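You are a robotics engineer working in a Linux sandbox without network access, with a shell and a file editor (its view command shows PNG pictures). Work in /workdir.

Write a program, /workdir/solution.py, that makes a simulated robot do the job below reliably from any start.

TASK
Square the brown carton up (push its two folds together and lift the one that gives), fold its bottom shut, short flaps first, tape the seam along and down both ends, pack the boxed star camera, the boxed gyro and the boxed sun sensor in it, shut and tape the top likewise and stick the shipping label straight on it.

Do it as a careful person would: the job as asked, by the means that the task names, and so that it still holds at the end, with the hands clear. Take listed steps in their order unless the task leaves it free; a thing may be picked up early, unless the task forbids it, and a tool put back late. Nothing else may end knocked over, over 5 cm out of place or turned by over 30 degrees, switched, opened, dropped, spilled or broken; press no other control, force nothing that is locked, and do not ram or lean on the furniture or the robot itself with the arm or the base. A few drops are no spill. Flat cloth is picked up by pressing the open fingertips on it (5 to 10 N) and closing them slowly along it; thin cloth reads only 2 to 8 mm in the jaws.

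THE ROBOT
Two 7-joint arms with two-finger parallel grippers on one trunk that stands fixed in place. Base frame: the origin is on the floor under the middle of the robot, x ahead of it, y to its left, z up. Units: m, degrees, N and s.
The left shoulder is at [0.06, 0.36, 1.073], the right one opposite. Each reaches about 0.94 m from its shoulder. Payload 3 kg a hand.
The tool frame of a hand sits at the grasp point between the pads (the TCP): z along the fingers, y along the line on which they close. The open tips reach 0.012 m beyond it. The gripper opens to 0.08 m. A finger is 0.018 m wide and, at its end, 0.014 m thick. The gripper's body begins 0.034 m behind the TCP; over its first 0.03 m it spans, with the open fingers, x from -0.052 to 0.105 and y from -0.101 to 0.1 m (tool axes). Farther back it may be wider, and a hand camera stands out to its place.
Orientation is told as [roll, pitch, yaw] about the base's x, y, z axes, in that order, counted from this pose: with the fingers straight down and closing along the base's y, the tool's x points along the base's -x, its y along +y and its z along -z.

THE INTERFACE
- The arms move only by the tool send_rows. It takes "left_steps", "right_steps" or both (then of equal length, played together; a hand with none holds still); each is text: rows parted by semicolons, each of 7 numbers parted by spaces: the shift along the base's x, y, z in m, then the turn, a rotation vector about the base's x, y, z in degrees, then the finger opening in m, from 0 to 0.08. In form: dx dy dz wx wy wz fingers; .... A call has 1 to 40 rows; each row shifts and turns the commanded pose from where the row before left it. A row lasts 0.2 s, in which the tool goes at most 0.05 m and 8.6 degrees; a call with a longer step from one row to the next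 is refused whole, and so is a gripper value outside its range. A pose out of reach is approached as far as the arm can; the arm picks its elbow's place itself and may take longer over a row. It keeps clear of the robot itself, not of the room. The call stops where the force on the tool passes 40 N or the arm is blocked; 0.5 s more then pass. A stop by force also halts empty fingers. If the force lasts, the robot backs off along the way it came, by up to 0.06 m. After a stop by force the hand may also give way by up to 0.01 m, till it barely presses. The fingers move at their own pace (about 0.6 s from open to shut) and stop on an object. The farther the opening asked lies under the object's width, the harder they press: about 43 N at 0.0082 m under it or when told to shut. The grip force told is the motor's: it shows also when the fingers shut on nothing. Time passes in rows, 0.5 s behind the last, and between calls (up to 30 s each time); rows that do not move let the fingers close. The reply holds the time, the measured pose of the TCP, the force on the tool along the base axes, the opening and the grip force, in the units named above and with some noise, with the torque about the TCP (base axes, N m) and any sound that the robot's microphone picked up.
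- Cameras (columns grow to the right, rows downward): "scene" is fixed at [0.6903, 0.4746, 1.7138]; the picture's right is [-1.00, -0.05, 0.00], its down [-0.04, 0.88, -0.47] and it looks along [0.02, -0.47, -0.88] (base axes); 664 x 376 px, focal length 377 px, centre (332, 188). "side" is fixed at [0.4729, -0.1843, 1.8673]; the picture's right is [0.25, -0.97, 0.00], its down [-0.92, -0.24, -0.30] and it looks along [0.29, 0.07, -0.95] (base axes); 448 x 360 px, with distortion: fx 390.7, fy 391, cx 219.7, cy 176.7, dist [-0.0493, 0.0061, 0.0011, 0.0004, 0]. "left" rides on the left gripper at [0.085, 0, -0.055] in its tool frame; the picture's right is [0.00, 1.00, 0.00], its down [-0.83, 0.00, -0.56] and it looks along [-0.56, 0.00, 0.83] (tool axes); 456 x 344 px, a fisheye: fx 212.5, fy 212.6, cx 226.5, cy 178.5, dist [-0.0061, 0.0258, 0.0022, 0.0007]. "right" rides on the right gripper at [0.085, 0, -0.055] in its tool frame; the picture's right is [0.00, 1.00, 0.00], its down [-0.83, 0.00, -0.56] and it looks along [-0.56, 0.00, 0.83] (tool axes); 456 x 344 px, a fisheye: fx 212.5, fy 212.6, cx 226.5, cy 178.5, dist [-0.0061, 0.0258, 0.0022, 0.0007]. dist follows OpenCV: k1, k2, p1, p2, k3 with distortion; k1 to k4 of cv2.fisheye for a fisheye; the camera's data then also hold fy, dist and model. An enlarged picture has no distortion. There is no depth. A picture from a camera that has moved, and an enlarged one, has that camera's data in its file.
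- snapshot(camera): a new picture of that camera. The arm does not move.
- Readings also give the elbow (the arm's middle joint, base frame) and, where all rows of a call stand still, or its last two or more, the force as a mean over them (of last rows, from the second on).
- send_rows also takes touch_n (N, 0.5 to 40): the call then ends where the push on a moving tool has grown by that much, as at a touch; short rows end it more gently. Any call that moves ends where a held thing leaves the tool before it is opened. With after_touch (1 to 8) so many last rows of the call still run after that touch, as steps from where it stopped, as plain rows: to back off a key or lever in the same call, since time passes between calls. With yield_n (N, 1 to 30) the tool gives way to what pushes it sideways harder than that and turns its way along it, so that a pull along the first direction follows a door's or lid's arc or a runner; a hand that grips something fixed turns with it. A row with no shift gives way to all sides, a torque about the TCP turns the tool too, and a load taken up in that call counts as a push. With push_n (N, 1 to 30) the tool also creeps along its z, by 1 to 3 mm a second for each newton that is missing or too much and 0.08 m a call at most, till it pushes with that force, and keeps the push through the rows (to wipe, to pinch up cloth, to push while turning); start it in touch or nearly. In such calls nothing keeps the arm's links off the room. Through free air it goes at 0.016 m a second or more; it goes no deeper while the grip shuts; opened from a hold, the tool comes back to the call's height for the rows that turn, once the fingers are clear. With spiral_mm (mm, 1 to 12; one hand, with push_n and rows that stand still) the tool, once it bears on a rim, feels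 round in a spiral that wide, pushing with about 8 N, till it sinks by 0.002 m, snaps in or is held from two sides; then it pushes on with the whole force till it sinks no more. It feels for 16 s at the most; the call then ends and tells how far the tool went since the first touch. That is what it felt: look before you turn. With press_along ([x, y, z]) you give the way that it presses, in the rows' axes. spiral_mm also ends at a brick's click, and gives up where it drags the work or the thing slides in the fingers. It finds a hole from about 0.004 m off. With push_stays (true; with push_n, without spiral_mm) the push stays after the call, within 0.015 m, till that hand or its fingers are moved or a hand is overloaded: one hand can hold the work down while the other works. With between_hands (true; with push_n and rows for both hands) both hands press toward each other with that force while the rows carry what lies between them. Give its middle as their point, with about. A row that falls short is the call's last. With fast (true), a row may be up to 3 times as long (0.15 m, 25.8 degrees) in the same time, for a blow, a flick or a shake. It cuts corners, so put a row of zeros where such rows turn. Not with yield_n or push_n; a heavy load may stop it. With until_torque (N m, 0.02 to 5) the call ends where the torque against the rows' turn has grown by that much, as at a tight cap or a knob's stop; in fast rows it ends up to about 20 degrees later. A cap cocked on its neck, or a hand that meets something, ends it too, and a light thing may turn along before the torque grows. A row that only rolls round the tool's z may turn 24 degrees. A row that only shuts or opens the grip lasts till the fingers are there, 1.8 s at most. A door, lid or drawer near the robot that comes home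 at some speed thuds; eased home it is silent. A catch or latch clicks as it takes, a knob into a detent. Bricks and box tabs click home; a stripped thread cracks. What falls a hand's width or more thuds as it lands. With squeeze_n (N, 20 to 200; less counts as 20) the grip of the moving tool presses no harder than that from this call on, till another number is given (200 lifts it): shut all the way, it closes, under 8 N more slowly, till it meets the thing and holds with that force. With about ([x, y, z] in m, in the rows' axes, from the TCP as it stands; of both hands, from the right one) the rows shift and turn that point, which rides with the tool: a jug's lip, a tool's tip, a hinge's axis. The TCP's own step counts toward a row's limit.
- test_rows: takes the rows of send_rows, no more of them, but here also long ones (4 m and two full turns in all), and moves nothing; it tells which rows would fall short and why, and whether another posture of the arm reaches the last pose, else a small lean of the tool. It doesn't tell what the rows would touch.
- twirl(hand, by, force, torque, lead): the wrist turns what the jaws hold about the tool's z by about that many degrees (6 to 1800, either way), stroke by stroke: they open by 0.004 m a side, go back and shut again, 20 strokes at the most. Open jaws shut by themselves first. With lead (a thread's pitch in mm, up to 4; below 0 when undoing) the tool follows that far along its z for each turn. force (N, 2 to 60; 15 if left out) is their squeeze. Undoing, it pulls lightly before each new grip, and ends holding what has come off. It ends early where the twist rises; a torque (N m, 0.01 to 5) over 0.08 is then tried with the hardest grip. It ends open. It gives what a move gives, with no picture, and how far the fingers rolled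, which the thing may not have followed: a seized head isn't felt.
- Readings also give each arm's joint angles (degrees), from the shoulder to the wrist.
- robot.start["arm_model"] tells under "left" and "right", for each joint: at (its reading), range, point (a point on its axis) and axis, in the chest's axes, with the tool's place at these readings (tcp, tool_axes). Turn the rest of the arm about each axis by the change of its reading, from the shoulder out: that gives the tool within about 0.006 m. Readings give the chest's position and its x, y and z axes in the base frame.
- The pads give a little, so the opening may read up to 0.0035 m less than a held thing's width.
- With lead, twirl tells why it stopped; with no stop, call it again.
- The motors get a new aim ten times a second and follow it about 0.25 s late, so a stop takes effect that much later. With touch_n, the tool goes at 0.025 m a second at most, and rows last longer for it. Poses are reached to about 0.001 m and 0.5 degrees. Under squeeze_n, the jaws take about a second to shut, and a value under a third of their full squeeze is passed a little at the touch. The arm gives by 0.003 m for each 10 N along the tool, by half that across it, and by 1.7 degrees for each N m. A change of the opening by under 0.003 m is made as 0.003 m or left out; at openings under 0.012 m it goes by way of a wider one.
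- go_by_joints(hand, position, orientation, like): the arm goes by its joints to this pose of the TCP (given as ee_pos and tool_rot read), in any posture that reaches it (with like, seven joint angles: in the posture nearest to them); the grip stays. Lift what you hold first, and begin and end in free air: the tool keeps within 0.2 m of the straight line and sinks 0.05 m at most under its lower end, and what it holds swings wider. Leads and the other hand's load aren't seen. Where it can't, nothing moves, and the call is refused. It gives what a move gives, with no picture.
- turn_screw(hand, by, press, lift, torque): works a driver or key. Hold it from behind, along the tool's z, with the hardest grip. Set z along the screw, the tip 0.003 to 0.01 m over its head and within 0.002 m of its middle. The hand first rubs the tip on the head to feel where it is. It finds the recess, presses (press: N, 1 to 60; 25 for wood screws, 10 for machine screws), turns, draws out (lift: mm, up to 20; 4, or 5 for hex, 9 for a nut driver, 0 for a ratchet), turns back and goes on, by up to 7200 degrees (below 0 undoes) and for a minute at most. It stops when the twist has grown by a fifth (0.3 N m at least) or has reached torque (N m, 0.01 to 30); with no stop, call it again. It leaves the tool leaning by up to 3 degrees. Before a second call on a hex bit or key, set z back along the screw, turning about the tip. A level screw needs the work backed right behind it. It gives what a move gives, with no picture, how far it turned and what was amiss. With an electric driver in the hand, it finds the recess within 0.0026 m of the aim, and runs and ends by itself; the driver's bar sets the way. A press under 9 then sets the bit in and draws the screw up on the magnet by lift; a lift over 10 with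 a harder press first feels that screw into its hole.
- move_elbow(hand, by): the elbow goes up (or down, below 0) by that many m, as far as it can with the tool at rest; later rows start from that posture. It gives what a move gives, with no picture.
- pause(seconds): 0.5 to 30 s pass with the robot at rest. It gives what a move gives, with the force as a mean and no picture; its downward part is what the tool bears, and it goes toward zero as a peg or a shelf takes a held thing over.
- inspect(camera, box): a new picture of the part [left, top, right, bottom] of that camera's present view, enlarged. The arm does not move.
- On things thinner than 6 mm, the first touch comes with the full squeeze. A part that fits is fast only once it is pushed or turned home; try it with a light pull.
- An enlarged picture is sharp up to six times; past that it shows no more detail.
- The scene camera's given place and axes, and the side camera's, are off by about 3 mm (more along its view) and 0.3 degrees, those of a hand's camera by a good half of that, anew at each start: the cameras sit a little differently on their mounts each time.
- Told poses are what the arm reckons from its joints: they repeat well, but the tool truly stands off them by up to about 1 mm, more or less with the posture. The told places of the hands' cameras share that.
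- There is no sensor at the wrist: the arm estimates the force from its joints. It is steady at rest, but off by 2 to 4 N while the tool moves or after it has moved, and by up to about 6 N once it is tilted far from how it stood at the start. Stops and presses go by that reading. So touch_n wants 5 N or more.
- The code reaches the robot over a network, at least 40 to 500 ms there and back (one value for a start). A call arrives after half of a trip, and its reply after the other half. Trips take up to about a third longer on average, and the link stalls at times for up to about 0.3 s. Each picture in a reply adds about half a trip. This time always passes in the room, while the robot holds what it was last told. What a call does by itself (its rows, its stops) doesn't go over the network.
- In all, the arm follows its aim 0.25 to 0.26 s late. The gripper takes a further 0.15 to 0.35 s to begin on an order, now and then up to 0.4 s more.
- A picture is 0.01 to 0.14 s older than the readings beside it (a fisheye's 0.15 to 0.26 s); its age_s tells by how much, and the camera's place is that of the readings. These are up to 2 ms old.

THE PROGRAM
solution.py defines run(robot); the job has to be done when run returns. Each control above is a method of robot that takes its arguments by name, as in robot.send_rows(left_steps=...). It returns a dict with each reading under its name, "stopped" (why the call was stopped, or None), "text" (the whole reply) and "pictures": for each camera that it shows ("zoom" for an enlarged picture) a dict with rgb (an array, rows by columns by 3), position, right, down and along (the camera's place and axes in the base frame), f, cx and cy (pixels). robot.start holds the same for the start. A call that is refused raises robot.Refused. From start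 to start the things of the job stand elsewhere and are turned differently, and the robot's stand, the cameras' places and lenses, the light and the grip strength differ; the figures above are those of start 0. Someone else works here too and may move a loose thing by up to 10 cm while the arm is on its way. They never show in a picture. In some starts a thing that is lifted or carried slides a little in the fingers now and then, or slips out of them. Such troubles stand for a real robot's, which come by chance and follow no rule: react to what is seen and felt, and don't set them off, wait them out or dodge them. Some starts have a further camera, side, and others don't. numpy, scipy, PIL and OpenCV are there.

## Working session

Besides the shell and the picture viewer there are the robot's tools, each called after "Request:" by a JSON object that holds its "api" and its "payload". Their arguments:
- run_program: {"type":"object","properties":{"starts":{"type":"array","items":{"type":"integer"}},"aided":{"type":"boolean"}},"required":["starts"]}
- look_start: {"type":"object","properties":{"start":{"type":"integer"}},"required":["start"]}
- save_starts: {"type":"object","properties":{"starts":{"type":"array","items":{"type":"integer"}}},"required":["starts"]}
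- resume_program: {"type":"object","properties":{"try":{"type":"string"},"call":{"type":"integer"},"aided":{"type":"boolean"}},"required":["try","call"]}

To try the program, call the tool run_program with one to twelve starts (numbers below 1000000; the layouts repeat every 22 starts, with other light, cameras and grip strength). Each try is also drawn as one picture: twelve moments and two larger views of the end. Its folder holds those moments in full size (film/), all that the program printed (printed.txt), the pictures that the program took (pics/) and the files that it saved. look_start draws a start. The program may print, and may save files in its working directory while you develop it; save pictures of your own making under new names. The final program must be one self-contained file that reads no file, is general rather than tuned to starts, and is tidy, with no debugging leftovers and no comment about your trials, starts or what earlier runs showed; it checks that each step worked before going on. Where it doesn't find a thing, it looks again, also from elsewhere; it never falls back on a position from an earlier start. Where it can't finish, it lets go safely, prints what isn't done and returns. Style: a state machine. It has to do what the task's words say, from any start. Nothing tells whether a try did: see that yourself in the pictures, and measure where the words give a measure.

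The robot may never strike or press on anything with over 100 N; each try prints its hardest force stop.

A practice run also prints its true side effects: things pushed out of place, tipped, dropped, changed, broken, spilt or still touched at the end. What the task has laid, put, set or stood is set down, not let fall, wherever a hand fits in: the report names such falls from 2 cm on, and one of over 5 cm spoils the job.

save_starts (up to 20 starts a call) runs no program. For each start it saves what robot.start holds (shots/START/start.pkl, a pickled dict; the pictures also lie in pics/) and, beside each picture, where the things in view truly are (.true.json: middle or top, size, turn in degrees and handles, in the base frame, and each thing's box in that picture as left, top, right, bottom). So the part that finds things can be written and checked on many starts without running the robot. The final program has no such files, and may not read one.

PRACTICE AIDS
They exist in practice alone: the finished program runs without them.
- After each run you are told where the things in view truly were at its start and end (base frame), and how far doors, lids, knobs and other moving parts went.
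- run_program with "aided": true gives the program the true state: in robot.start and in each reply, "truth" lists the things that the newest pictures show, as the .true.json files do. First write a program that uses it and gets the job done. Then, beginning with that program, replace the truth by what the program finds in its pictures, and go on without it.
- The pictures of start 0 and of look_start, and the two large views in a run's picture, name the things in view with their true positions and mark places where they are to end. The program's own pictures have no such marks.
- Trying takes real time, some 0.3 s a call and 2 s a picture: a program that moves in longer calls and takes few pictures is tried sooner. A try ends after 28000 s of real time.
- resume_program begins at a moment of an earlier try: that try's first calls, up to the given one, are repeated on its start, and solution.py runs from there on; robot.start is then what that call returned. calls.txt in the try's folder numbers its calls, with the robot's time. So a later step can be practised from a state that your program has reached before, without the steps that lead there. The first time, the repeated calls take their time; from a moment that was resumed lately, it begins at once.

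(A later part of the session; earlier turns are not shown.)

```bash
cd /workdir && ls && wc -l src/* && cat src/1_base.py src/4_body.py
```

```text
__pycache__
build.sh
cfg.py
cmdlog.pkl
dev.py
devjob.py
fake.py
g1.py
job.py
kin.py
lay.py
laymap.py
lib.py
m1.txt
m2.txt
mall.sh
mock.py
mont.py
p1.py
p2.py
pics
pt.py
q1.py
runs
shots
solution.py
src
start0
summ.py
t1.py
t10.py
t11.py
t12.py
t13.py
t14.py
t15.py
t16.py
t17.py
t18.py
t19.py
t2.py
t3.py
t4.py
t5.py
t6.py
t7.py
t8.py
t9.py
tail.py
v
  279 src/1_base.py
  205 src/2_vision.py
  192 src/3_things.py
  143 src/4_body.py
  218 src/5_paths.py
  634 src/6_job.py
 1671 total
"""Squares up the brown carton, tapes its bottom, packs the three boxed instruments, tapes its top and labels it.

Everything is found with the two hand cameras, by fitting models of the things to their coloured outlines.
The job is a state machine (class Job): each state looks, acts, checks its result and names the next state.
Lengths are in metres and angles in degrees, in the base frame unless stated otherwise.
"""
import itertools
from collections import namedtuple
from functools import partial

import cv2
import numpy as np
from scipy.spatial.transform import Rotation

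TABLE = 0.74
AHEAD, LEFT, UP = np.eye(3)
HANDS = ("left", "right")
SIDE = {"left": 1, "right": -1}
OTHER = {"left": "right", "right": "left"}
OPEN = 0.08


class Trouble(Exception):
    """A step did not go as it should."""


# ---------------------------------------------------------------- geometry

Pose = namedtuple("Pose", "p R grip")
Block = namedtuple("Block", "centre R half")
FINGERS_DOWN = np.diag([-1.0, 1.0, -1.0])
CORNERS = np.array(list(itertools.product((-1.0, 1.0), repeat=3)))


def vec(*values):
    return np.array(values, float)


def sin(angle):
    return np.sin(np.radians(angle))


def cos(angle):
    return np.cos(np.radians(angle))


def wrap(angle, period=360):
    return (angle + period / 2) % period - period / 2


def unit(v):
    return v / np.linalg.norm(v)


def heading(v):
    return np.degrees(np.arctan2(v[1], v[0]))


def rot_y(angle):
    c, s = cos(angle), sin(angle)
    return np.array([[c, 0, s], [0, 1, 0], [-s, 0, c]])


def rot_z(angle):
    c, s = cos(angle), sin(angle)
    return np.array([[c, -s, 0], [s, c, 0], [0, 0, 1]])


def rot_vector(R):
    return Rotation.from_matrix(R).as_rotvec(degrees=True)


def nearest_rotation(M):
    u, _, vt = np.linalg.svd(np.array(M, float))
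    return u @ vt


def axes_from(z, y):
    """Tool axes with the fingers along z, closing along y."""
    y = unit(y - z * (y @ z))
    return np.column_stack([np.cross(y, z), y, z])


def leaning(toward, lean=0):
    """Fingers down with the camera's side toward a level direction, then tilted so that this side comes up."""
    return rot_z(heading(toward) + 180) @ rot_y(lean) @ FINGERS_DOWN


def shifted(pose, by, grip=None):
    return Pose(pose.p + by, pose.R, pose.grip if grip is None else grip)


def gripping(pose, grip):
    return Pose(pose.p, pose.R, grip)


def raised(pose, height):
    return shifted(pose, UP * max(0, height - pose.p[2]))


def strides(a, b, length, angle):
    """How many strides of at most this length and angle lead from pose a to pose b."""
    turn = np.linalg.norm(rot_vector(b.R @ a.R.T))
    return max(1, int(np.ceil(max(np.linalg.norm(b.p - a.p) / length, turn / angle) - 1e-6)))


def divided(a, b, n):
    """The n poses in equal strides after a up to b."""
    turn = np.radians(rot_vector(b.R @ a.R.T))
    return [Pose(a.p + (b.p - a.p) * i / n, cv2.Rodrigues(turn * i / n)[0] @ a.R, b.grip) for i in range(1, n + 1)]


def densely(poses, length=0.03, angle=10):
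    return poses[:1] + [p for a, b in zip(poses, poses[1:]) for p in divided(a, b, strides(a, b, length, angle))]


def block(origin, R, low, high):
    low, high = np.array(low, float), np.array(high, float)
    return Block(origin + R @ (low + high) / 2, R, np.abs(high - low) / 2)


def corners(b):
    return b.centre + (CORNERS * b.half) @ b.R.T


def clearance(points, blocks):
    """Least distance from the points to the blocks, below zero inside one."""
    least = 1.0
    for b in blocks:
        beyond = np.abs((points - b.centre) @ b.R) - b.half
        least = min(least, (np.linalg.norm(beyond.clip(0), axis=1) + beyond.max(1).clip(None, 0)).min())
    return least


def skin(blocks, spacing=0.018):
    """Points spread over the faces of the blocks."""
    points = []
    for b in blocks:
        grid = np.array(list(itertools.product(*(np.linspace(-1, 1, int(2 * h / spacing) + 2) for h in b.half))))
        points.append(b.centre + (grid[np.abs(grid).max(1) == 1] * b.half) @ b.R.T)
    return np.vstack(points)


# ---------------------------------------------------------------- the robot's shape and kinematics

CAMERA_AT = vec(0.085, 0, -0.055)
CAMERA_AXES = nearest_rotation([[0, -0.827, -0.562], [1, 0, 0], [0, -0.562, 0.827]])


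def hand_blocks(pose, camera=True):
    w = pose.grip / 2
    spans = [((-0.024, -0.102, -0.07), (0.024, 0.102, -0.034)), ((-0.032, -0.1, -0.11), (0.032, 0.1, -0.065)),
             ((-0.052, -0.017, -0.082), (-0.02, 0.017, -0.045)), ((-0.046, -0.046, -0.21), (0.046, 0.046, -0.11))]
    for side in (-1, 1):
        spans += [((-0.01, side * w, -0.012), (0.01, side * (w + 0.015), 0.012)),
                  ((-0.011, side * (w + 0.003), -0.034), (0.011, side * (w + 0.027), -0.01))]
    if camera:
        spans += [((0.075, -0.015, -0.082), (0.11, 0.015, -0.049)), ((0.03, -0.01, -0.105), (0.09, 0.01, -0.07))]
    return [block(pose.p, pose.R, *span) for span in spans]


HAND_SKINS = {}


def hand_points(poses):
    """Points on the hand's surface in all these poses."""
    points = []
    for pose in poses:
        grip = round(pose.grip, 2)
        if grip not in HAND_SKINS:
            HAND_SKINS[grip] = skin(hand_blocks(Pose(np.zeros(3), np.eye(3), grip)))
        points.append(pose.p + HAND_SKINS[grip] @ pose.R.T)
    return np.vstack(points)


def looking(eye, target, grip=OPEN):
    """Pose that puts the hand's camera at eye, aimed at target, with the fingers on the far side."""
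    along = unit(target - eye)
    right = unit(np.cross(UP, along))
    R = np.column_stack([right, np.cross(along, right), along]) @ CAMERA_AXES.T
    return Pose(eye - R @ CAMERA_AT, R, grip)


class Arm:
    """Kinematics of one arm, from the model that the robot tells."""

    EASY = vec(0, 15, 0, 110, 0, 65, -20)
    EASY_SPREAD = vec(60, 60, 60, 80, 80, 70, 200)

    def __init__(self, start, hand):
        model = start["arm_model"][hand]
        chest, axes = np.array(start["chest position"]), np.array(start["chest axes"]).T
        self.at, self.range = np.array(model["at"]), np.array(model["range"])
        self.points = chest + np.array(model["point"]) @ axes.T
        self.axes = np.array([unit(axes @ a) for a in model["axis"]])
        self.skew = np.array([np.cross(np.eye(3), a) for a in self.axes])
        self.tcp = chest + axes @ model["tcp"]
        self.tool = nearest_rotation(axes @ np.array(model["tool_axes"]).T)

    def forward(self, q):
        """Tool position and axes, and each joint's point and axis."""
        t = np.radians(q - self.at)[:, None, None]
        turns = np.eye(3) + np.sin(t) * self.skew + (1 - np.cos(t)) * (self.skew @ self.skew)
        R, shift, points, axes = np.eye(3), np.zeros(3), np.empty((7, 3)), np.empty((7, 3))
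        for i in range(7):
            points[i], axes[i] = R @ self.points[i] + shift, R @ self.axes[i]
            R = R @ turns[i]
            shift = points[i] - R @ self.points[i]
        return R @ self.tcp + shift, R @ self.tool, points, axes

    def inverse(self, pose, q, ease=30):
        """Joint angles for the pose, found from q and eased away from the limits; None if out of reach."""
        q = np.array(q, float)
        middle, half = self.range.mean(1), np.ptp(self.range, axis=1) / 2
        for step in range(ease + 25):
            p, R, points, axes = self.forward(q)
            error = np.r_[pose.p - p, 0.3 * cv2.Rodrigues(pose.R @ R.T)[0].ravel()]
            if step >= ease and np.linalg.norm(error) < 5e-4:
                return q
            J = np.vstack([np.cross(axes, p - points).T, 0.3 * axes.T])
            used = (q - middle) / half
            weighted = np.clip(1 - used ** 12, 0.02, 1)[:, None] * J.T
            inverse = weighted @ np.linalg.inv(J @ weighted + 2e-4 * np.eye(6))
            dq = inverse @ error
            if step < ease:
                pull = -0.3 * used ** 7 - 4 * (q - self.EASY) / self.EASY_SPREAD ** 2
                dq += pull - inverse @ (J @ pull)
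            dq *= min(1, 0.4 / (np.abs(dq).max() + 1e-9))
            q = np.clip(q + np.degrees(dq), self.range[:, 0], self.range[:, 1])
        return None

    def strain(self, q):
        """How awkward a posture is: far from the easy one, stretched, or near a limit."""
        room = np.minimum(q - self.range[:, 0], self.range[:, 1] - q)
        return (((q - self.EASY) / self.EASY_SPREAD) ** 2).sum() + ((25 - room).clip(0) ** 2).sum() / 100

    def posture(self, pose):
        """The least awkward joint angles for the pose, or None."""
        found = [self.inverse(pose, np.r_[self.EASY[:6], roll]) for roll in (-150, -45, 60)]
        return min((q for q in found if q is not None), key=self.strain, default=None)

    def follow(self, q, poses):
        """The joint angles after going straight through the poses from q, or None if they cannot be followed."""
        for pose in densely([Pose(*self.forward(q)[:2], 0), *poses], 0.06, 15)[1:]:
            q = self.inverse(pose, q, ease=3)
            if q is None:
                return None
        return q

    def overreach(self, pose):
        """By how much the pose needs the wrist farther from the shoulder than a slightly bent arm holds it."""
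        x, y, z = (pose.p - self.points[1]) @ pose.R
        return np.hypot(np.hypot(x, y) - 0.088, z - 0.207) - 0.705

    def drawn_in(self, pose, allowed=0.0):
        """The pose, shifted level toward the shoulder as far as it takes to bring it within reach."""
        inward = unit((self.points[1] - pose.p) * (1, 1, 0))
        for _ in range(30):
            if self.overreach(pose) <= max(allowed, 0):
                break
            pose = shifted(pose, inward * 0.008)
        return pose

    def lifted(self, pose, height):
        return self.drawn_in(raised(pose, height), self.overreach(pose))

    def link_clearance(self, q, blocks):
        points = self.forward(q)[2]
        return clearance(np.linspace(points[3], points[4], 12), blocks) - 0.075

    def link_blocks(self, q):
        """Rough blocks round the forearm and the wrist."""
        points = self.forward(q)[2]
        blocks = []
        for a, b in ((points[3], points[4]), (points[4], points[6])):
            R = axes_from(unit(b - a), vec(0.1, 1, 0.01))
            blocks.append(block(a, R, (-0.09, -0.09, -0.06), (0.09, 0.09, np.linalg.norm(b - a) + 0.06)))
        return blocks



# ---------------------------------------------------------------- moving

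def solo(hand, *poses):
    return [{hand: pose} for pose in poses]


def both_shifted(step, up=0.0, outward=0.0):
    return {hand: shifted(pose, UP * up + LEFT * SIDE[hand] * outward) for hand, pose in step.items()}


class Body:
    """The robot. A step of a move gives a pose for one hand or for both."""

    ROW_TIME = 0.2
    SAFE_HEIGHT = 1.07

    def __init__(self, robot):
        self.robot, self.readings = robot, dict(robot.start)
        self.arms = {hand: Arm(robot.start, hand) for hand in HANDS}
        self.aim = {hand: gripping(self.pose(hand), OPEN) for hand in HANDS}
        self.load = {hand: np.empty((0, 3)) for hand in HANDS}
        self.white = {}

    def pose(self, hand):
        turn = Rotation.from_euler("xyz", self.readings[hand + "_tool_rot"], degrees=True).as_matrix()
        return Pose(vec(*self.readings[hand + "_ee_pos"]), turn @ FINGERS_DOWN, self.readings[hand + "_grip_width"])

    def joints(self, hand):
        return vec(*self.readings[hand + "_joint angles"])

    def force(self, hand):
        return vec(*self.readings[hand + "_force"])

    def blocks(self, hand):
        return hand_blocks(self.pose(hand)) + self.arms[hand].link_blocks(self.joints(hand))

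    def wait(self, seconds):
        self.readings.update(self.robot.pause(seconds=seconds))

    def look(self, *hands):
        return [self.picture(hand, self.robot.snapshot(camera=hand)["pictures"][hand]) for hand in hands]

    def picture(self, hand, data):
        picture = Picture(data, hand_blocks(self.pose(hand), camera=False) + self.blocks(OTHER[hand]),
                          self.white.get(hand))
        self.white[hand] = picture.white
        return picture

    def move(self, steps, speed=0.24, spin=42, dwell=0, touch=None):
        """Go straight from step to step. With touch, tell whether a push of that many newtons ended the move."""
        paths = {hand: [self.aim[hand]] for hand in HANDS if any(hand in step for step in steps)}
        for step in steps:
            ends = {hand: step.get(hand, path[-1]) for hand, path in paths.items()}
            n = max(strides(paths[h][-1], ends[h], speed * self.ROW_TIME, spin * self.ROW_TIME) for h in paths)
            for hand, path in paths.items():
                path += divided(path[-1], ends[hand], n)
        for path in paths.values():
            path += path[-1:] * dwell
        for first in range(0, len(path) - 1, 40):
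            if self.send({hand: path[first:first + 41] for hand, path in paths.items()}, touch):
                return True
        return False

    def send(self, paths, touch):
        rows = {hand + "_steps": "; ".join(" ".join(f"{v:.5f}" for v in (*(b.p - a.p), *rot_vector(b.R @ a.R.T), b.grip))
                                           for a, b in zip(path, path[1:])) for hand, path in paths.items()}
        reply = self.robot.send_rows(**rows, **({"touch_n": touch} if touch else {}))
        self.readings.update(reply)
        self.aim.update({hand: path[-1] for hand, path in paths.items()})
        short = any(np.linalg.norm(self.pose(hand).p - self.aim[hand].p) > 0.025 for hand in paths)
        if not reply["stopped"] and not short:
            return False
        self.aim = {hand: gripping(self.pose(hand), self.aim[hand].grip) for hand in HANDS}
        if touch and "as much as was asked" in (reply["stopped"] or ""):
            return True
        raise Trouble(reply["stopped"] or "a pose is out of reach")

    def set_grip(self, hand, grip):
        self.move(solo(hand, gripping(self.aim[hand], grip)), dwell=3)

    def go_by_joints(self, hand, pose, like):
        angles = Rotation.from_matrix(pose.R @ FINGERS_DOWN).as_euler("xyz", degrees=True)
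        reply = self.robot.go_by_joints(hand=hand, position=pose.p.tolist(), orientation=angles.tolist(),
                                        like=[float(a) for a in like])
        self.readings.update(reply)
        arrived = not reply["stopped"] and strides(self.pose(hand), pose, 0.004, 2) == 1
        self.aim[hand] = gripping(pose if arrived else self.pose(hand), self.aim[hand].grip)
        if reply["stopped"]:
            raise Trouble(reply["stopped"])

    def swept(self, hand, poses):
        return np.vstack([hand_points(poses)] + [pose.p + self.load[hand] @ pose.R.T for pose in poses])

    def route(self, hand, goal, obstacles):
        """Three poses that lead to the goal, as low as is clear of the obstacles."""
        start, arm = self.aim[hand], self.arms[hand]
        needed = min(0.03, clearance(self.swept(hand, [start, goal]), obstacles)) - 0.004
        for height in (0, 0.92, 0.97, 1.02, 1.07, 1.12):
            route = [arm.lifted(start, height), arm.lifted(goal, height), goal]
            if clearance(self.swept(hand, densely([start, *route])), obstacles) >= needed:
                break
        return route

    def travel(self, goals, obstacles, like=None):
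        """Bring the hands to their goals through free air, by the joints where rows would end in a poor posture."""
        routes = {}
        for hand, goal in goals.items():
            arm, route = self.arms[hand], self.route(hand, goal, obstacles)
            best = arm.posture(goal) if like is None else arm.inverse(goal, like, ease=0)
            if best is None:
                raise Trouble("a pose is out of reach")
            reached = arm.follow(self.joints(hand), route)
            if reached is None or like is not None or arm.strain(reached) > arm.strain(best) + 2:
                self.change_posture(hand, goal, best)
                route = self.route(hand, goal, obstacles)
            routes[hand] = route
        self.move([{hand: route[i] for hand, route in routes.items()} for i in range(3)])

    def change_posture(self, hand, goal, posture):
        """High above the table, go by the joints to a pose from which rows lead to the goal in this posture."""
        def ways_aloft(pose, q):
            for outward in (0.25, 0.1, -1):
                x, y, z = pose.p
                aloft = Pose(vec(min(x, 0.72), SIDE[hand] * max(SIDE[hand] * y, outward), max(z, self.SAFE_HEIGHT)), *pose[1:])
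                way = [arm.lifted(pose, 0.95), arm.drawn_in(aloft)]
                reached = arm.follow(q, way)
                if reached is not None:
                    return way, reached
            return [arm.lifted(pose, 1.0)], q

        arm = self.arms[hand]
        self.move(solo(hand, *ways_aloft(self.aim[hand], self.joints(hand))[0]))
        way, like = ways_aloft(goal, posture)
        self.go_by_joints(hand, way[-1], like)

    def keep_posture(self, hand, like=None):
        """Where the arm has drifted from its best posture, or from the one asked for, bring it back in place."""
        arm, pose, q = self.arms[hand], self.aim[hand], self.joints(hand)
        best = arm.posture(pose) if like is None else arm.inverse(pose, like, ease=0)
        if best is not None and (arm.strain(q) > arm.strain(best) + 1.5 if like is None else np.abs(q - best).max() > 20):
            self.go_by_joints(hand, pose, best)
```

```bash
cd /workdir && cat src/6_job.py | head -420
```

```text
# ---------------------------------------------------------------- the job

Grasp = namedtuple("Grasp", "name hand pose parts reference")

SURVEY_PLACES = [{"left": vec(0.67, 0.27, 1.1), "right": vec(0.67, -0.22, 1.1)},
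                 {"left": vec(0.62, 0.45, 1.15), "right": vec(0.62, -0.45, 1.15)},
                 {"left": vec(0.72, 0.15, 1.12), "right": vec(0.72, -0.15, 1.12)}]
WATCH_EYES = [{"left": vec(-0.12, 0.3, 0.44), "right": vec(-0.12, -0.3, 0.44)},
              {"left": vec(0.04, 0.34, 0.42), "right": vec(0.04, -0.34, 0.42)}]
TAPE_EYES = {"left": vec(-0.25, 0.2, 0.16), "right": vec(0.16, -0.24, 0.12)}


def moved(a, b, period=360):
    return np.linalg.norm(a[:2] - b[:2]) > 0.012 or abs(wrap(a[2] - b[2], period)) > 8


class Job:
    """Each state is a method that returns the name of the next one; a state that fails is tried again."""

    ATTEMPTS = 4

    def __init__(self, robot):
        self.body = Body(robot)
        self.state, self.failures = "survey", 0
        self.places, self.packed = {}, {}
        self.form, self.carton = "flat", None
        self.gun_taken_from = []
        self.work_y = self.tape_y = self.pack_y = self.grasp = None

    def run(self):
        while self.state != "done":
            self.step()

    def step(self):
        try:
            following = getattr(self, self.state)()
        except (Trouble, self.body.robot.Refused) as trouble:
            print(f"{self.state}: {trouble}")
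            self.state = "done"
        else:
            self.state, self.failures = following, 0

    # ------------------------------------------------------------ looking

    def blocks(self, *names):
        return [b for name in names if name in self.places for b in MODELS[name].blocks(self.places[name])]

    def carton_blocks(self):
        return [] if self.carton is None else MODELS[self.form].blocks(self.carton)

    def obstacles(self, *but):
        return self.blocks(*(name for name in self.places if name not in but)) + self.carton_blocks()

    def travel(self, goals, like=None):
        self.body.travel(goals, self.obstacles(), like)

    def look_from(self, goals):
        self.travel({hand: self.body.arms[hand].drawn_in(goal) for hand, goal in goals.items()})
        for hand in goals:
            self.body.keep_posture(hand)
        return self.body.look(*goals)

    def in_front(self, name):
        """What may hide a loose thing. The flat carton is too low to."""
        return self.blocks(*(other for other in ("tape gun", "label feeder") if other != name)) + (
            [] if self.form == "flat" else self.carton_blocks())

    def search(self, *names):
        """Look over the whole table for these things, from further places while one is missing."""
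        missing = list(names)
        for places in SURVEY_PLACES:
            pictures = self.look_from({hand: Pose(place, FINGERS_DOWN, OPEN) for hand, place in places.items()})
            for name in list(missing):
                x = find(name, pictures, self.in_front(name) if name in LOOSE_THINGS else self.obstacles(name))
                if x is not None and name == "flat":
                    self.carton = x
                elif x is not None:
                    self.places[name] = x
                if x is not None:
                    missing.remove(name)
            if set(missing) <= {"leaflet"}:
                return
        raise Trouble("cannot find the " + " and the ".join(missing).replace("flat", "carton"))

    def still_there(self, name, pictures):
        """Fit a loose thing anew in close pictures; tell whether it was where it had been."""
        before = self.places[name]
        x = find(name, pictures, self.in_front(name), near=[before])
        if x is None:
            self.search(name)
            return False
        self.places[name] = x
        return not moved(before, x, 180 if name in BOXES else 360)

    def fit_carton(self, pictures, form, x):
        nearby = [x + np.r_[shift, np.zeros(len(x) - 2)] for shift in itertools.product((-0.06, 0, 0.06), repeat=2)]
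        for guesses in ([x], nearby):
            found = find(form, pictures, self.blocks("tape gun", "label feeder"), self.blocks("leaflet"), guesses)
            if found is not None:
                return found
        return None

    def see_carton(self, form=None, x=None):
        """Look at the carton, which should be in this form at x or as it was last seen, and note how it stands."""
        if form:
            self.form, self.carton = form, np.array(x, float)
        foot = placed(self.carton)[0]
        for eyes in WATCH_EYES:
            pictures = self.look_from({hand: looking(foot + eye, foot + UP * 0.1) for hand, eye in eyes.items()})
            found = self.fit_carton(pictures, self.form, self.carton)
            if found is not None:
                self.carton = found
                return pictures
        raise Trouble("the carton does not stand as it should")

    def rim(self, above=0.0):
        return placed(self.carton, RIM[self.form] + above)

    # ------------------------------------------------------------ picking up and setting down

    def take(self, name, hand, way, pose, width):
        """Come down on a thing by this way, grip it and lift it a little. It is then held as if gripped at the pose."""
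        body = self.body
        body.move(solo(hand, way[0]))
        body.move(solo(hand, *way[1:]), speed=0.06, spin=20)
        body.set_grip(hand, 0.0)
        if abs(body.pose(hand).grip - width) > 0.005:
            raise Trouble(f"the fingers missed the {name}")
        x = self.places.pop(name)
        parts = [(colour, (points - pose.p) @ pose.R) for colour, points in MODELS[name].shape(x)]
        body.load[hand] = (skin(MODELS[name].blocks(x), 0.03) - pose.p) @ pose.R
        self.grasp = Grasp(name, hand, pose, parts, np.zeros(3))
        self.grasp = self.grasp._replace(reference=self.slip())
        body.move(solo(hand, shifted(body.aim[hand], UP * 0.025)), speed=0.08)

    def slip(self):
        """How the thing in the hand has shifted and turned between the pads since it was gripped."""
        grasp, pose = self.grasp, self.body.pose(self.grasp.hand)

        def shape(slip):
            held = slipped(pose, slip)
            return [(colour, held.p + points @ held.R.T) for colour, points in grasp.parts]

        found = fit(self.body.look(grasp.hand), shape, [grasp.reference], (0.004, 0.004, 4), roam=0.02)
        if found.match < 0.7:
            raise Trouble(f"the {grasp.name} is not in the hand as it should be")
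        return found.x - grasp.reference

    def set_down(self, pose, opening):
        """Lower the thing in the hand until it stands, which should be at this pose of the hand, and let go."""
        body, hand = self.body, self.grasp.hand
        body.move(solo(hand, shifted(pose, UP * 0.012, 0.0)), speed=0.1)
        body.move(solo(hand, shifted(pose, UP * -0.008, 0.0)), touch=6)
        if body.pose(hand).p[2] > pose.p[2] + 0.008:
            raise Trouble(f"the {self.grasp.name} has met something")
        body.set_grip(hand, opening)
        body.load[hand], self.grasp = np.empty((0, 3)), None

    def put_on_table(self, x, pose):
        name, hand = self.grasp[:2]
        self.travel({hand: shifted(pose, UP * 0.025, 0.0)})
        self.set_down(making_up_for(pose, self.slip()), pose.grip)
        self.places[name] = x
        self.body.move(solo(hand, shifted(self.body.aim[hand], UP * 0.09)), speed=0.15)

    def take_gun(self):
        for _ in range(3):
            self.travel({"right": shifted(gun_grip(self.places["tape gun"], 0.05), vec(0.02, 0, 0.16))})
            if self.still_there("tape gun", self.body.look("right")):
                self.gun_taken_from.append(self.places["tape gun"])
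                pose = gun_grip(self.places["tape gun"], 0.05)
                return self.take("tape gun", "right", [shifted(pose, UP * 0.045), pose], pose, 0.022)
        raise Trouble("the tape gun keeps moving")

    def grip_cost(self, name, x, grip, obstacles):
        """How tight and how far away this grip on a box at x is; infinite where the hand has no room or reach."""
        way = grip.way(name, x)
        overreach = max(map(self.body.arms[grip.hand].overreach, way))
        if overreach > 0.006:
            return np.inf
        points = hand_points(way)
        room = min(clearance(points, obstacles), points[:, 2].min() - TABLE + 0.004)
        return grip.unease(name) + 400 * max(0, 0.015 - room) + 80 * max(0, overreach + 0.02) if room > 0.005 else np.inf

    def grip_strain(self, name, x, grip, obstacles):
        """How awkward the arm's posture is for this grip; infinite where it has none."""
        pose, arm = grip.way(name, x)[-1], self.body.arms[grip.hand]
        q = arm.posture(pose)
        if q is None or arm.follow(q, [shifted(pose, UP * 0.09)]) is None or arm.link_clearance(q, obstacles) < 0:
            return np.inf
        return arm.strain(q)

    def best_grip(self, name, x, grips, obstacles):
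        """The grip with the most room and the easiest posture, with what it costs; None if none will do."""
        costs = {grip: self.grip_cost(name, x, grip, obstacles) for grip in grips}
        best, least = None, np.inf
        for grip in sorted(costs, key=costs.get)[:30]:
            if costs[grip] < least and (cost := costs[grip] + self.grip_strain(name, x, grip, obstacles)) < least:
                best, least = grip, cost
        return best, least

    def take_box(self, name, grips):
        """Pick a box up by the best of these grips, and return that grip; None if none will do."""
        for _ in range(3):
            grip, _ = self.best_grip(name, self.places[name], grips, self.obstacles(name))
            if grip is None:
                return None
            self.travel({OTHER[grip.hand]: self.parked(OTHER[grip.hand])})
            self.travel({grip.hand: shifted(grip.way(name, self.places[name])[-1], UP * 0.09)})
            if self.still_there(name, self.body.look(grip.hand)):
                x = self.places[name]
                self.take(name, grip.hand, grip.way(name, x), grip.pose(name, x), grip.width(name))
                return grip._replace(roll=0)
        raise Trouble(f"the {name} keeps moving")

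    def parked(self, hand):
        """The hand's present pose if that is high up on its own side, else one that is."""
        aim = self.body.aim[hand]
        if aim.p[2] > 1.04 and SIDE[hand] * aim.p[1] > 0.36:
            return aim
        return Pose(vec(0.55, SIDE[hand] * 0.42, 1.1), FINGERS_DOWN, OPEN)

    def move_box_aside(self, name, needed):
        """Set a box down where it is clear of the needed room and easy to pick up for packing."""
        grip = self.take_box(name, moving_grips(name))
        if grip is None:
            raise Trouble(f"there is no way to grip the {name}")
        self.put_box_down(grip, needed)

    def put_box_down(self, grip, needed):
        name, here = self.grasp.name, self.body.aim[grip.hand].p
        obstacles, options = self.obstacles(), []
        for x, y in itertools.product(np.arange(0.58, 0.79, 0.04), np.arange(0.2, 0.59, 0.035)):
            spot = vec(x, y * SIDE[grip.hand], 0, TABLE)
            footprint = turning_room(spot)[:2 * len(CIRCLE)]
            room = min(clearance(footprint, obstacles) - 0.02, np.linalg.norm(needed - placed(spot)[0] - UP * 0.02, axis=1).min() - 0.07)
            options.append((min(room, 0.02) - 0.03 * np.linalg.norm(spot[:2] - here[:2]), spot))
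        now = heading(self.body.aim[grip.hand].R[:, 0]) - grip.turn

        def easy(way):
            return self.grip_cost(name, spot, way, obstacles) < way.unease(name) + 1 and self.grip_strain(name, spot, way, obstacles) < 4

        for _, spot in sorted(options, key=lambda option: -option[0])[:20]:
            for turn in sorted(range(0, 360, 45), key=lambda turn: abs(wrap(turn - now))):
                spot[2] = turn
                if easy(grip) and any(map(easy, packing_grips(name))):
                    return self.put_on_table(spot, grip.pose(name, spot))
        raise Trouble(f"there is no room for the {name}")

    # ------------------------------------------------------------ states: getting ready

    def survey(self):
        self.search(*LOOSE_THINGS, "flat", "leaflet")
        return "make_room"

    def choose_spots(self):
        """Where to work on the carton and where to tape it, clear of the feeder and of the gun's own place."""
        feeder = self.blocks("label feeder")
        self.work_y, self.pack_y = (
            max(np.arange(-0.06, 0.021, 0.01), key=lambda y: min(clearance(room + LEFT * y, feeder), 0.02) + 0.05 * y)
            for room in (squaring_room(0), packing_room(0)))
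        home = self.gun_places()[0]
        gun = np.vstack([hand_points([gun_grip(home, 0.05)]), skin(gun_blocks(home), 0.03)])

        def room_at(y):
            x = vec(TAPE_X, y, TAPE_TURN, 0, 90, 90, 90, 90)
            carton, far_hand = standing_blocks("top", x), hand_points([taping_pose(*placed(x, RIM["top"]), -0.14, -0.05, 30)])
            return min(clearance(gun, carton), clearance(skin(feeder), carton) - 0.08, clearance(far_hand, self.blocks("leaflet")),
                       0.03) - 0.05 * abs(y + 0.03)

        self.tape_y = max(np.arange(-0.05, 0.031, 0.01), key=room_at)

    def work_room(self):
        room = [packing_room(self.pack_y), turning_room((TAPE_X, self.tape_y, 0))]
        if self.form == "flat":
            room += [squaring_room(self.work_y), sliding_room(self.carton, self.work_y)]
        return np.vstack(room)

    def needed_room(self):
        return np.vstack([self.work_room()] + [self.gun_room(x) for x in self.gun_places()])

    def gun_places(self):
        """Where the gun belongs and where it lies."""
        return self.gun_taken_from[:1] + [self.places["tape gun"]]

    @staticmethod
    def gun_room(x):
        return np.vstack([skin(gun_blocks(x), 0.03), low_points(solo("right", gun_grip(x, 0.05)))])

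    def gun_spot(self):
        """The nearest place for the gun that is out of the work's way, if possible without moving a box."""
        gun, arm = self.places["tape gun"], self.body.arms["right"]
        room = self.work_room()
        room = room[room[:, 1] < self.work_y - 0.1]
        if clearance(room, gun_blocks(gun)) > 0.008:
            return gun

        def cost(x):
            points = self.gun_room(x)
            return np.linalg.norm(x[:2] - gun[:2]) + sum(0.15 for name in BOXES if clearance(points, self.blocks(name)) < 0.012)

        spots = [vec(x, y, turn) for x in np.arange(0.68, 0.81, 0.03) for y in np.arange(-0.58, gun[1], 0.02)
                 for turn in {0, gun[2]}]
        for x in sorted(spots, key=cost):
            if clearance(room, gun_blocks(x)) > 0.02 and arm.posture(shifted(gun_grip(x, 0.05), UP * 0.16)) is not None:
                return x
        raise Trouble("there is no room to work")

    def better_moved_now(self, name):
        """Whether a box can be gripped now, but not for packing once the carton stands open."""
        x = self.places[name]
        later = self.blocks(*self.places.keys() - {name}) + standing_blocks("top", vec(WORK_X, self.pack_y, 90, 0, 0, 0, -35, -35))
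        return (self.best_grip(name, x, packing_grips(name), later)[0] is None
                and self.best_grip(name, x, moving_grips(name), self.obstacles(name))[0] is not None)

    def make_room(self):
        """Move one thing that is in the work's way: first the boxes, then the gun."""
        self.choose_spots()
        gun_spot = self.gun_spot()
        needed = np.vstack([self.needed_room(), self.gun_room(gun_spot)])
        work = np.vstack([self.work_room(), self.gun_room(gun_spot)])
        for name in BOXES:
            if clearance(work, self.blocks(name)) < 0.008 or self.better_moved_now(name):
                self.move_box_aside(name, needed)
                return "make_room"
        if gun_spot is self.places["tape gun"]:
            return "square_up"
        self.take_gun()
        self.put_on_table(gun_spot, gun_grip(gun_spot, 0.05))
        return "make_room"

    # ------------------------------------------------------------ states: the carton

    def square_up(self):
        body, before = self.body, self.carton
        self.travel(both_shifted(squaring_step(before, self.work_y, SLIDING[0]), up=0.14))
        x = self.fit_carton(body.look(*HANDS), "flat", before)
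        if x is None or moved(before, x):
            return "survey"
        x = self.carton = (before + x) / 2
        steps = [squaring_step(x, self.work_y, stage) for stage in SLIDING]
        body.move([both_shifted(steps[0], up=0.012)], speed=0.15)
        body.move(steps[:2], speed=0.025)
        body.move(squaring_steps(x, self.work_y, SLIDING[1:5]), speed=0.1)
        self.carton = vec(WORK_X, self.work_y, 0, 2)
        body.move(steps[5:], speed=0.02, dwell=1)
        if body.force("left")[1] - body.force("right")[1] < 12:
            raise Trouble("the hands do not feel the carton's folds")
        body.move(squaring_steps(x, self.work_y, OPENING), speed=0.06, dwell=5)
        body.move(squaring_steps(x, self.work_y, EASING), speed=0.08)
        body.move([both_shifted(body.aim, up=0.04, outward=0.025)])
        self.see_carton("lying", (WORK_X, self.work_y, 0, 78))
        if self.carton[3] < 60:
            raise Trouble("the carton has not stayed open")
        return "stand_up"

    def tip_over(self):
        body, tip = self.body, tipping(self.form, self.carton, self.work_y if self.form == "lying" else self.pack_y)
        beside = tipping_step(tip, 0, 0.018)
        self.travel(both_shifted(beside, up=0.1, outward=0.02))
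        body.move([beside], speed=0.15)
        body.move([tipping_step(tip, 0, -0.007)], speed=0.03, dwell=1)
        if body.force("left")[1] - body.force("right")[1] < 10:
            raise Trouble("the hands do not feel the carton's walls")
        arc = [tipping_step(tip, share, -0.007, tip.height) for share in np.linspace(0, 1, 7)]
        body.move(arc + [tipping_step(tip, 1, -0.007, lift=0.008)], speed=0.1, spin=30)
        body.move([tipping_step(tip, 1, -0.007)], speed=0.02)
        body.move([tipping_step(tip, 1, 0.02)], speed=0.05)
        body.move([both_shifted(body.aim, up=0.1, outward=0.04)])

    def stand_up(self):
        self.tip_over()
        self.see_carton("bottom", (WORK_X, self.work_y, 0, 0, 0, 0, 0, 0))
        return "fold_short_flaps"

    def fold_short_flaps(self):
        body, step = self.body, partial(short_flap_step, *self.rim())
        self.travel(both_shifted(step(0, 0.045, 30, 0.04), up=0.07))
        down = [step(angle, 0.045, 30) for angle in range(60, 91, 15)] + [
            step(*stage) for stage in ((105, 0.045, 25), (120, 0.045, 17), (135, 0.044, 10), (150, 0.042, 3), (166, 0.04, 0))]
        body.move([step(0, 0.045, 30, 0.02)] + [step(angle, 0.045, 30) for angle in range(0, 60, 15)], speed=0.08)
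        body.move(down, speed=0.06, dwell=20)
        body.move(down[::-1], speed=0.08)
        body.move([both_shifted(body.aim, up=0.1, outward=0.1)])
        self.carton[4:6] = 90
        self.see_carton()
        if min(self.carton[4:6]) < 60:
            raise Trouble("a short flap has sprung back")
        return "turn_for_taping"

    def drag(self, hand, short, to):
        """Pinch a flap and draw the carton to another place and turn."""
        body, x = self.body, self.carton
        angle, grip = (x[4], 0.04) if short else (max(x[7], -15), OPEN)
        way = [flap_pinch(placed(at, RIM[self.form])[0], at[2], short, angle, 0.0) for at in np.linspace(x[:3], to, 9)]
        self.travel({OTHER[hand]: self.parked(OTHER[hand])})
        self.travel({hand: shifted(way[0], way[0].R[:, 2] * -0.06, grip)})
        body.move(solo(hand, gripping(way[0], grip)), speed=0.1)
        body.set_grip(hand, 0.0)
        body.move(solo(hand, *way), speed=0.1)
        body.set_grip(hand, grip)
        body.move(solo(hand, shifted(way[-1], way[-1].R[:, 2] * -0.06, grip)))
        self.see_carton(self.form, (*to, *x[3:]))
        if np.linalg.norm(self.carton[:2] - to[:2]) > 0.015 or abs(self.carton[2] - to[2]) > 4:
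            raise Trouble("the carton has not followed the hand")

    def turn_for_taping(self):
        self.drag("right", False, vec(TAPE_X, self.tape_y, TAPE_TURN))
        return "fold_long_flaps"

    def fold_long_flaps(self):
        body, step = self.body, partial(long_flap_step, *self.rim())
        first = min(*self.carton[6:8], 0)
        tilt = 30 - 0.7 * first
        self.travel(both_shifted(step(first, 0.06, tilt, 0.03), up=0.07))
        body.move([step(first, 0.06, tilt, 0.015)], speed=0.12)
        inward = [step(first * 0.55, 0.06, 30 - 0.42 * first)] + [step(angle, 0.05, 30 + max(0, angle - 15) / 6) for angle in (0, 15, 30, 45)]
        down = [step(angle, 0.05, 40) for angle in (60, 75, 90, 97)]
```

```bash
cd /workdir && sed -n 420,640p src/6_job.py
```

```text
        down = [step(angle, 0.05, 40) for angle in (60, 75, 90, 97)]
        body.move(inward + down, speed=0.05, dwell=25)
        body.move(down[::-1] + [step(45, 0.05, 40), step(30, 0.05, 40)], speed=0.08)
        self.carton[6:8] = 52
        self.see_carton()
        if min(self.carton[6:8]) < 38:
            raise Trouble("a long flap has sprung back")
        return "tape"

    def tape(self):
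        body = self.body
        self.take_gun()
        top, M = self.rim(SHUT)
        across, seam = M[:, 0], M[:, 1]

        def on_seam(up):
            return touching(top + seam * 0.075 + UP * up, UP, leaning(seam, -30), 0.04)

        def beside_seam(up, out=0.0):
            return touching(top + across * (0.055 + out) + seam * 0.032 + UP * up, UP, leaning(across, -40), OPEN)

        self.travel({"left": on_seam(0.12), "right": taping_pose(top - across * 0.15, M, -0.1, 0.1, 30)})
        body.keep_posture("right", TAPE_POSTURE)
        slip = self.slip()

        def roll(hold, *stations, **how):
            return body.move([{"left": hold, "right": making_up_for(taping_pose(top, M, *at), slip)} for at in stations], **how)

        hold = on_seam(-0.006)
        body.move(solo("left", on_seam(0.06)))
        body.move(solo("left", on_seam(0)), speed=0.05)
        body.move(solo("left", hold), speed=0.02)
        roll(hold, (-0.15, 0.06, 30), (-0.14, -0.05, 30))
        if not roll(hold, (-0.112, -0.05, 30), touch=5):
            raise Trouble("the gun does not feel the carton")
        held = slipped(body.pose("right"), slip)
        wall = (held.p + held.R @ GUN_ROLLER - top) @ seam
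        roll(hold, (wall + 0.004, -0.05, 30), speed=0.02, dwell=2)
        roll(hold, (wall + 0.004, -0.004, 30), speed=0.03)
        roll(hold, (wall + 0.006, 0.006, 30), (wall + 0.014, 0.008, 28), (-0.1, 0.003, 25), speed=0.02)
        roll(hold, (-0.06, 0.003, 15), (0, 0.003, 5), speed=0.05)
        body.move(solo("left", on_seam(0.04), shifted(on_seam(0.05), across * 0.12), beside_seam(0.05, 0.05), beside_seam(0.01)))
        hold = beside_seam(-0.009)
        roll(hold, (0, 0.003, 5), speed=0.02)
        roll(hold, (0.05, 0.002, -25), (0.085, 0.001, -55), (0.104, 0, -70), speed=0.08, spin=35)
        roll(hold, (0.114, 0.011, -74), (0.128, 0.008, -78), (0.135, -0.003, -82), (0.134, -0.014, -85), speed=0.03)
        roll(hold, (0.119, -0.014, -85), speed=0.02)
        roll(hold, (0.119, -0.055, -85), speed=0.03)
        roll(hold, (0.12, -0.055, -45), (0.124, -0.055, -35), speed=0.1, spin=25)
        roll(hold, (0.16, -0.048, -35), speed=0.06)
        roll(hold, (0.16, 0.1, -35), speed=0.15)
        body.move(solo("left", beside_seam(0.02), beside_seam(0.06, 0.1)))
        self.carton[4:8] = 90
        return "put_gun_back"

    def put_gun_back(self):
        self.travel({"left": self.parked("left")})
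        spot = self.gun_taken_from[0 if self.form == "top" else -1]
        self.put_on_table(spot, gun_grip(spot, 0.05))
        return "check_tape"

    def check_tape(self):
        pictures = self.see_carton()
        top = self.rim(SHUT)[0]
        pictures += self.look_from({hand: looking(top + eye, top - UP * 0.03) for hand, eye in TAPE_EYES.items()})
        self.taped = taped_shares(pictures, *self.rim(SHUT))
        return "tip_on_end" if self.form == "bottom" else "take_label"

    def tip_on_end(self):
        self.tip_over()
        self.see_carton("on end", (WORK_X + 0.01, self.pack_y, 0))
        return "set_upright"

    def set_upright(self):
        self.tip_over()
        self.see_carton("top", (WORK_X + 0.01, self.pack_y, 90, 0, 0, 0, 0, 0))
        return "spread_flaps"

    def spread_flaps(self):
        """Bend the long flaps outward, to make room for the hand."""
        body, step = self.body, partial(long_flap_step, *self.rim(), inside=True)
        first = max(*self.carton[6:8], 0)
        self.travel(both_shifted(step(first, 0.055, 20, 0.016), up=0.045))
        body.move([step(first, 0.055, 20, 0.016)], speed=0.08)
        body.move([step(angle, 0.055, 20) for angle in (-20, -40, -55, -65)], speed=0.04, dwell=20)
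        body.move([step(-45, 0.055, 20), step(-30, 0.06, 20)], speed=0.06)
        body.move([both_shifted(body.aim, up=0.06)])
        self.carton[6:8] = -35
        self.see_carton()
        if max(self.carton[6:8]) > -22:
            raise Trouble("a long flap has sprung back")
        return "pack"

    # ------------------------------------------------------------ states: packing

    def packing_pose(self, name):
        way, (rim, M) = PACKING[name], self.rim()
        x = vec(*(rim + M[:, 0] * (way.across - way.overhang))[:2], 0, FLOOR + way.floor)
        return box_grip(name, x, M[:, 0], way.lean, way.overhang, 0.0)

    def pack(self):
        body, name = self.body, next(name for name in PACKING if name not in self.packed)
        grip = self.take_box(name, packing_grips(name))
        if grip is None:
            self.move_box_aside(name, self.needed_room())
            return "pack"
        pose = self.packing_pose(name)
        self.travel({grip.hand: raised(pose, 0.975)})
        slip = self.slip()
        body.move(solo(grip.hand, shifted(pose, UP * 0.1)), speed=0.15)
        self.set_down(pose, OPEN if PACKING[name].long_grip else 0.07)
        body.move(solo(grip.hand, raised(body.aim[grip.hand], 0.975)), speed=0.12)
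        self.packed[name] = self.see_packed(name, body.look(grip.hand))
        if name == "gyro":
            self.push_gyro_to_wall()
        self.see_carton()
        return "pack" if len(self.packed) < len(PACKING) else "turn_lengthwise"

    def see_packed(self, name, pictures):
        way, (rim, M) = PACKING[name], self.rim()
        guess = vec(*(rim + M[:, 0] * (way.across - way.overhang))[:2], self.carton[2] + 90 * way.long_grip, FLOOR + way.floor)
        x = find(name, pictures, near=[guess])
        if x is None:
            raise Trouble(f"the {name} is not seen in the carton")
        return x

    def push_gyro_to_wall(self):
        body, hand, (rim, M) = self.body, "right", self.rim()
        foot = vec(*rim[:2], FLOOR + 0.036)

        def at(across, up=0.0):
            return Pose(foot + M[:, 0] * across + UP * up, leaning(M[:, 0], 35), 0.02)

        self.travel({"left": self.parked("left")})
        self.travel({hand: at(0.047, 0.18)})
        body.move(solo(hand, at(0.047, 0.05)), speed=0.15)
        body.move(solo(hand, at(0.047)), speed=0.06)
        body.move(solo(hand, at(0.015)), speed=0.03)
        body.move(solo(hand, at(0.03, 0.01), at(0.03, 0.18)), speed=0.12)

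    def turn_lengthwise(self):
        self.drag("left", True, vec(WORK_X, self.pack_y, 0))
        return "fold_short_flaps"

    # ------------------------------------------------------------ states: the label

    def take_label(self):
        body = self.body
        self.travel({"right": self.parked("right")})
        for _ in range(3):
            label, M = placed(self.places["label feeder"], FEEDER_TOP)
            eye = label + vec(-0.14, 0, 0.2)
            if not self.still_there("label feeder", self.look_from({"left": looking(eye, label)})):
                continue
            label, M = placed(self.places["label feeder"], FEEDER_TOP)
            ahead = M[:, 0]
            crease = label - ahead * 0.019

            self.swing = np.clip(35 - heading(ahead) + heading(label - body.arms["left"].points[1]), 0, 48)

            def at(back, up, grip, pitch=36):
                return pinching(crease - ahead * back + UP * up, ahead, pitch, self.swing, grip)

            self.travel({"left": at(0.075, 0.03, 0.03)}, PINCH_POSTURE)
            break
        else:
            raise Trouble("the label feeder keeps moving")
        body.move(solo("left", at(0.06, 0.003, 0.03)), speed=0.1)
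        body.move(solo("left", at(0.018, 0.003, 0.03), at(0.0195, 0.016, 0.03)), speed=0.04)
        body.set_grip("left", 0.0)
        body.move(solo("left", at(0.06, 0.02, 0.0), at(0.12, 0.075, 0.0, 38)), speed=0.05)
        return "stick_label"

    def stick_label(self):
        body, (top, M) = self.body, self.rim(SHUT - 0.0015)
        ahead, across = -M[:, 1], M[:, 0]
        middle = top + across * LABEL_OFFSET
        far_end = middle + ahead * 0.057

        def laying(slope, pitch, up=0.0, grip=0.0, back=0.0):
            crease = far_end + (UP * sin(slope) - ahead * cos(slope)) * 0.0755 + UP * up
            return pinching(crease + (UP * sin(pitch) - ahead * cos(pitch)) * (0.024 + back), ahead, pitch, self.swing, grip)

        def pressing(along, up):
            return touching(middle + ahead * along + UP * up, UP, leaning(across, 50), 0.024)

        self.travel({"right": shifted(pressing(0.019, 0.08), across * -0.1)})
        body.move(solo("left", raised(body.aim["left"], laying(48, 38, 0.04).p[2]), laying(48, 38, 0.04)), speed=0.15)
        body.move(solo("left", laying(48, 38, 0.005), laying(30, 42), laying(15, 46), laying(3, 48)), speed=0.03, spin=15)
        body.move(solo("right", pressing(0.019, 0.03)), speed=0.1)
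        body.move(solo("right", pressing(0.019, -0.006)), speed=0.03, dwell=3)
        body.set_grip("left", 0.014)
        body.move(solo("left", laying(3, 48, grip=0.02, back=0.03)), speed=0.02)
        body.move(solo("left", laying(3, 48, grip=0.02, back=0.08)), speed=0.08)
        self.travel({"left": self.parked("left")})
        for along in (-0.028, 0.028):
            body.move(solo("right", shifted(body.aim["right"], UP * 0.03), pressing(along, 0.024)), speed=0.1)
            body.move(solo("right", pressing(along, -0.006)), speed=0.03, dwell=5)
        body.move(solo("right", shifted(body.aim["right"], UP * 0.06)), speed=0.1)
        return "check_label"

    def check_label(self):
        pictures = self.see_carton()
        top, M = self.rim(SHUT - 0.0015)
        self.label = fit(pictures, lambda x: label_parts(*placed(x, top[2]), "paper"),
                         [(*(top + M[:, 0] * LABEL_OFFSET)[:2], self.carton[2] - 90)], (0.005, 0.005, 4))
        return "finish"

    def finish(self):
        self.travel({hand: self.parked(hand) for hand in HANDS})
        return "done"


def run(robot):
    Job(robot).run()
```

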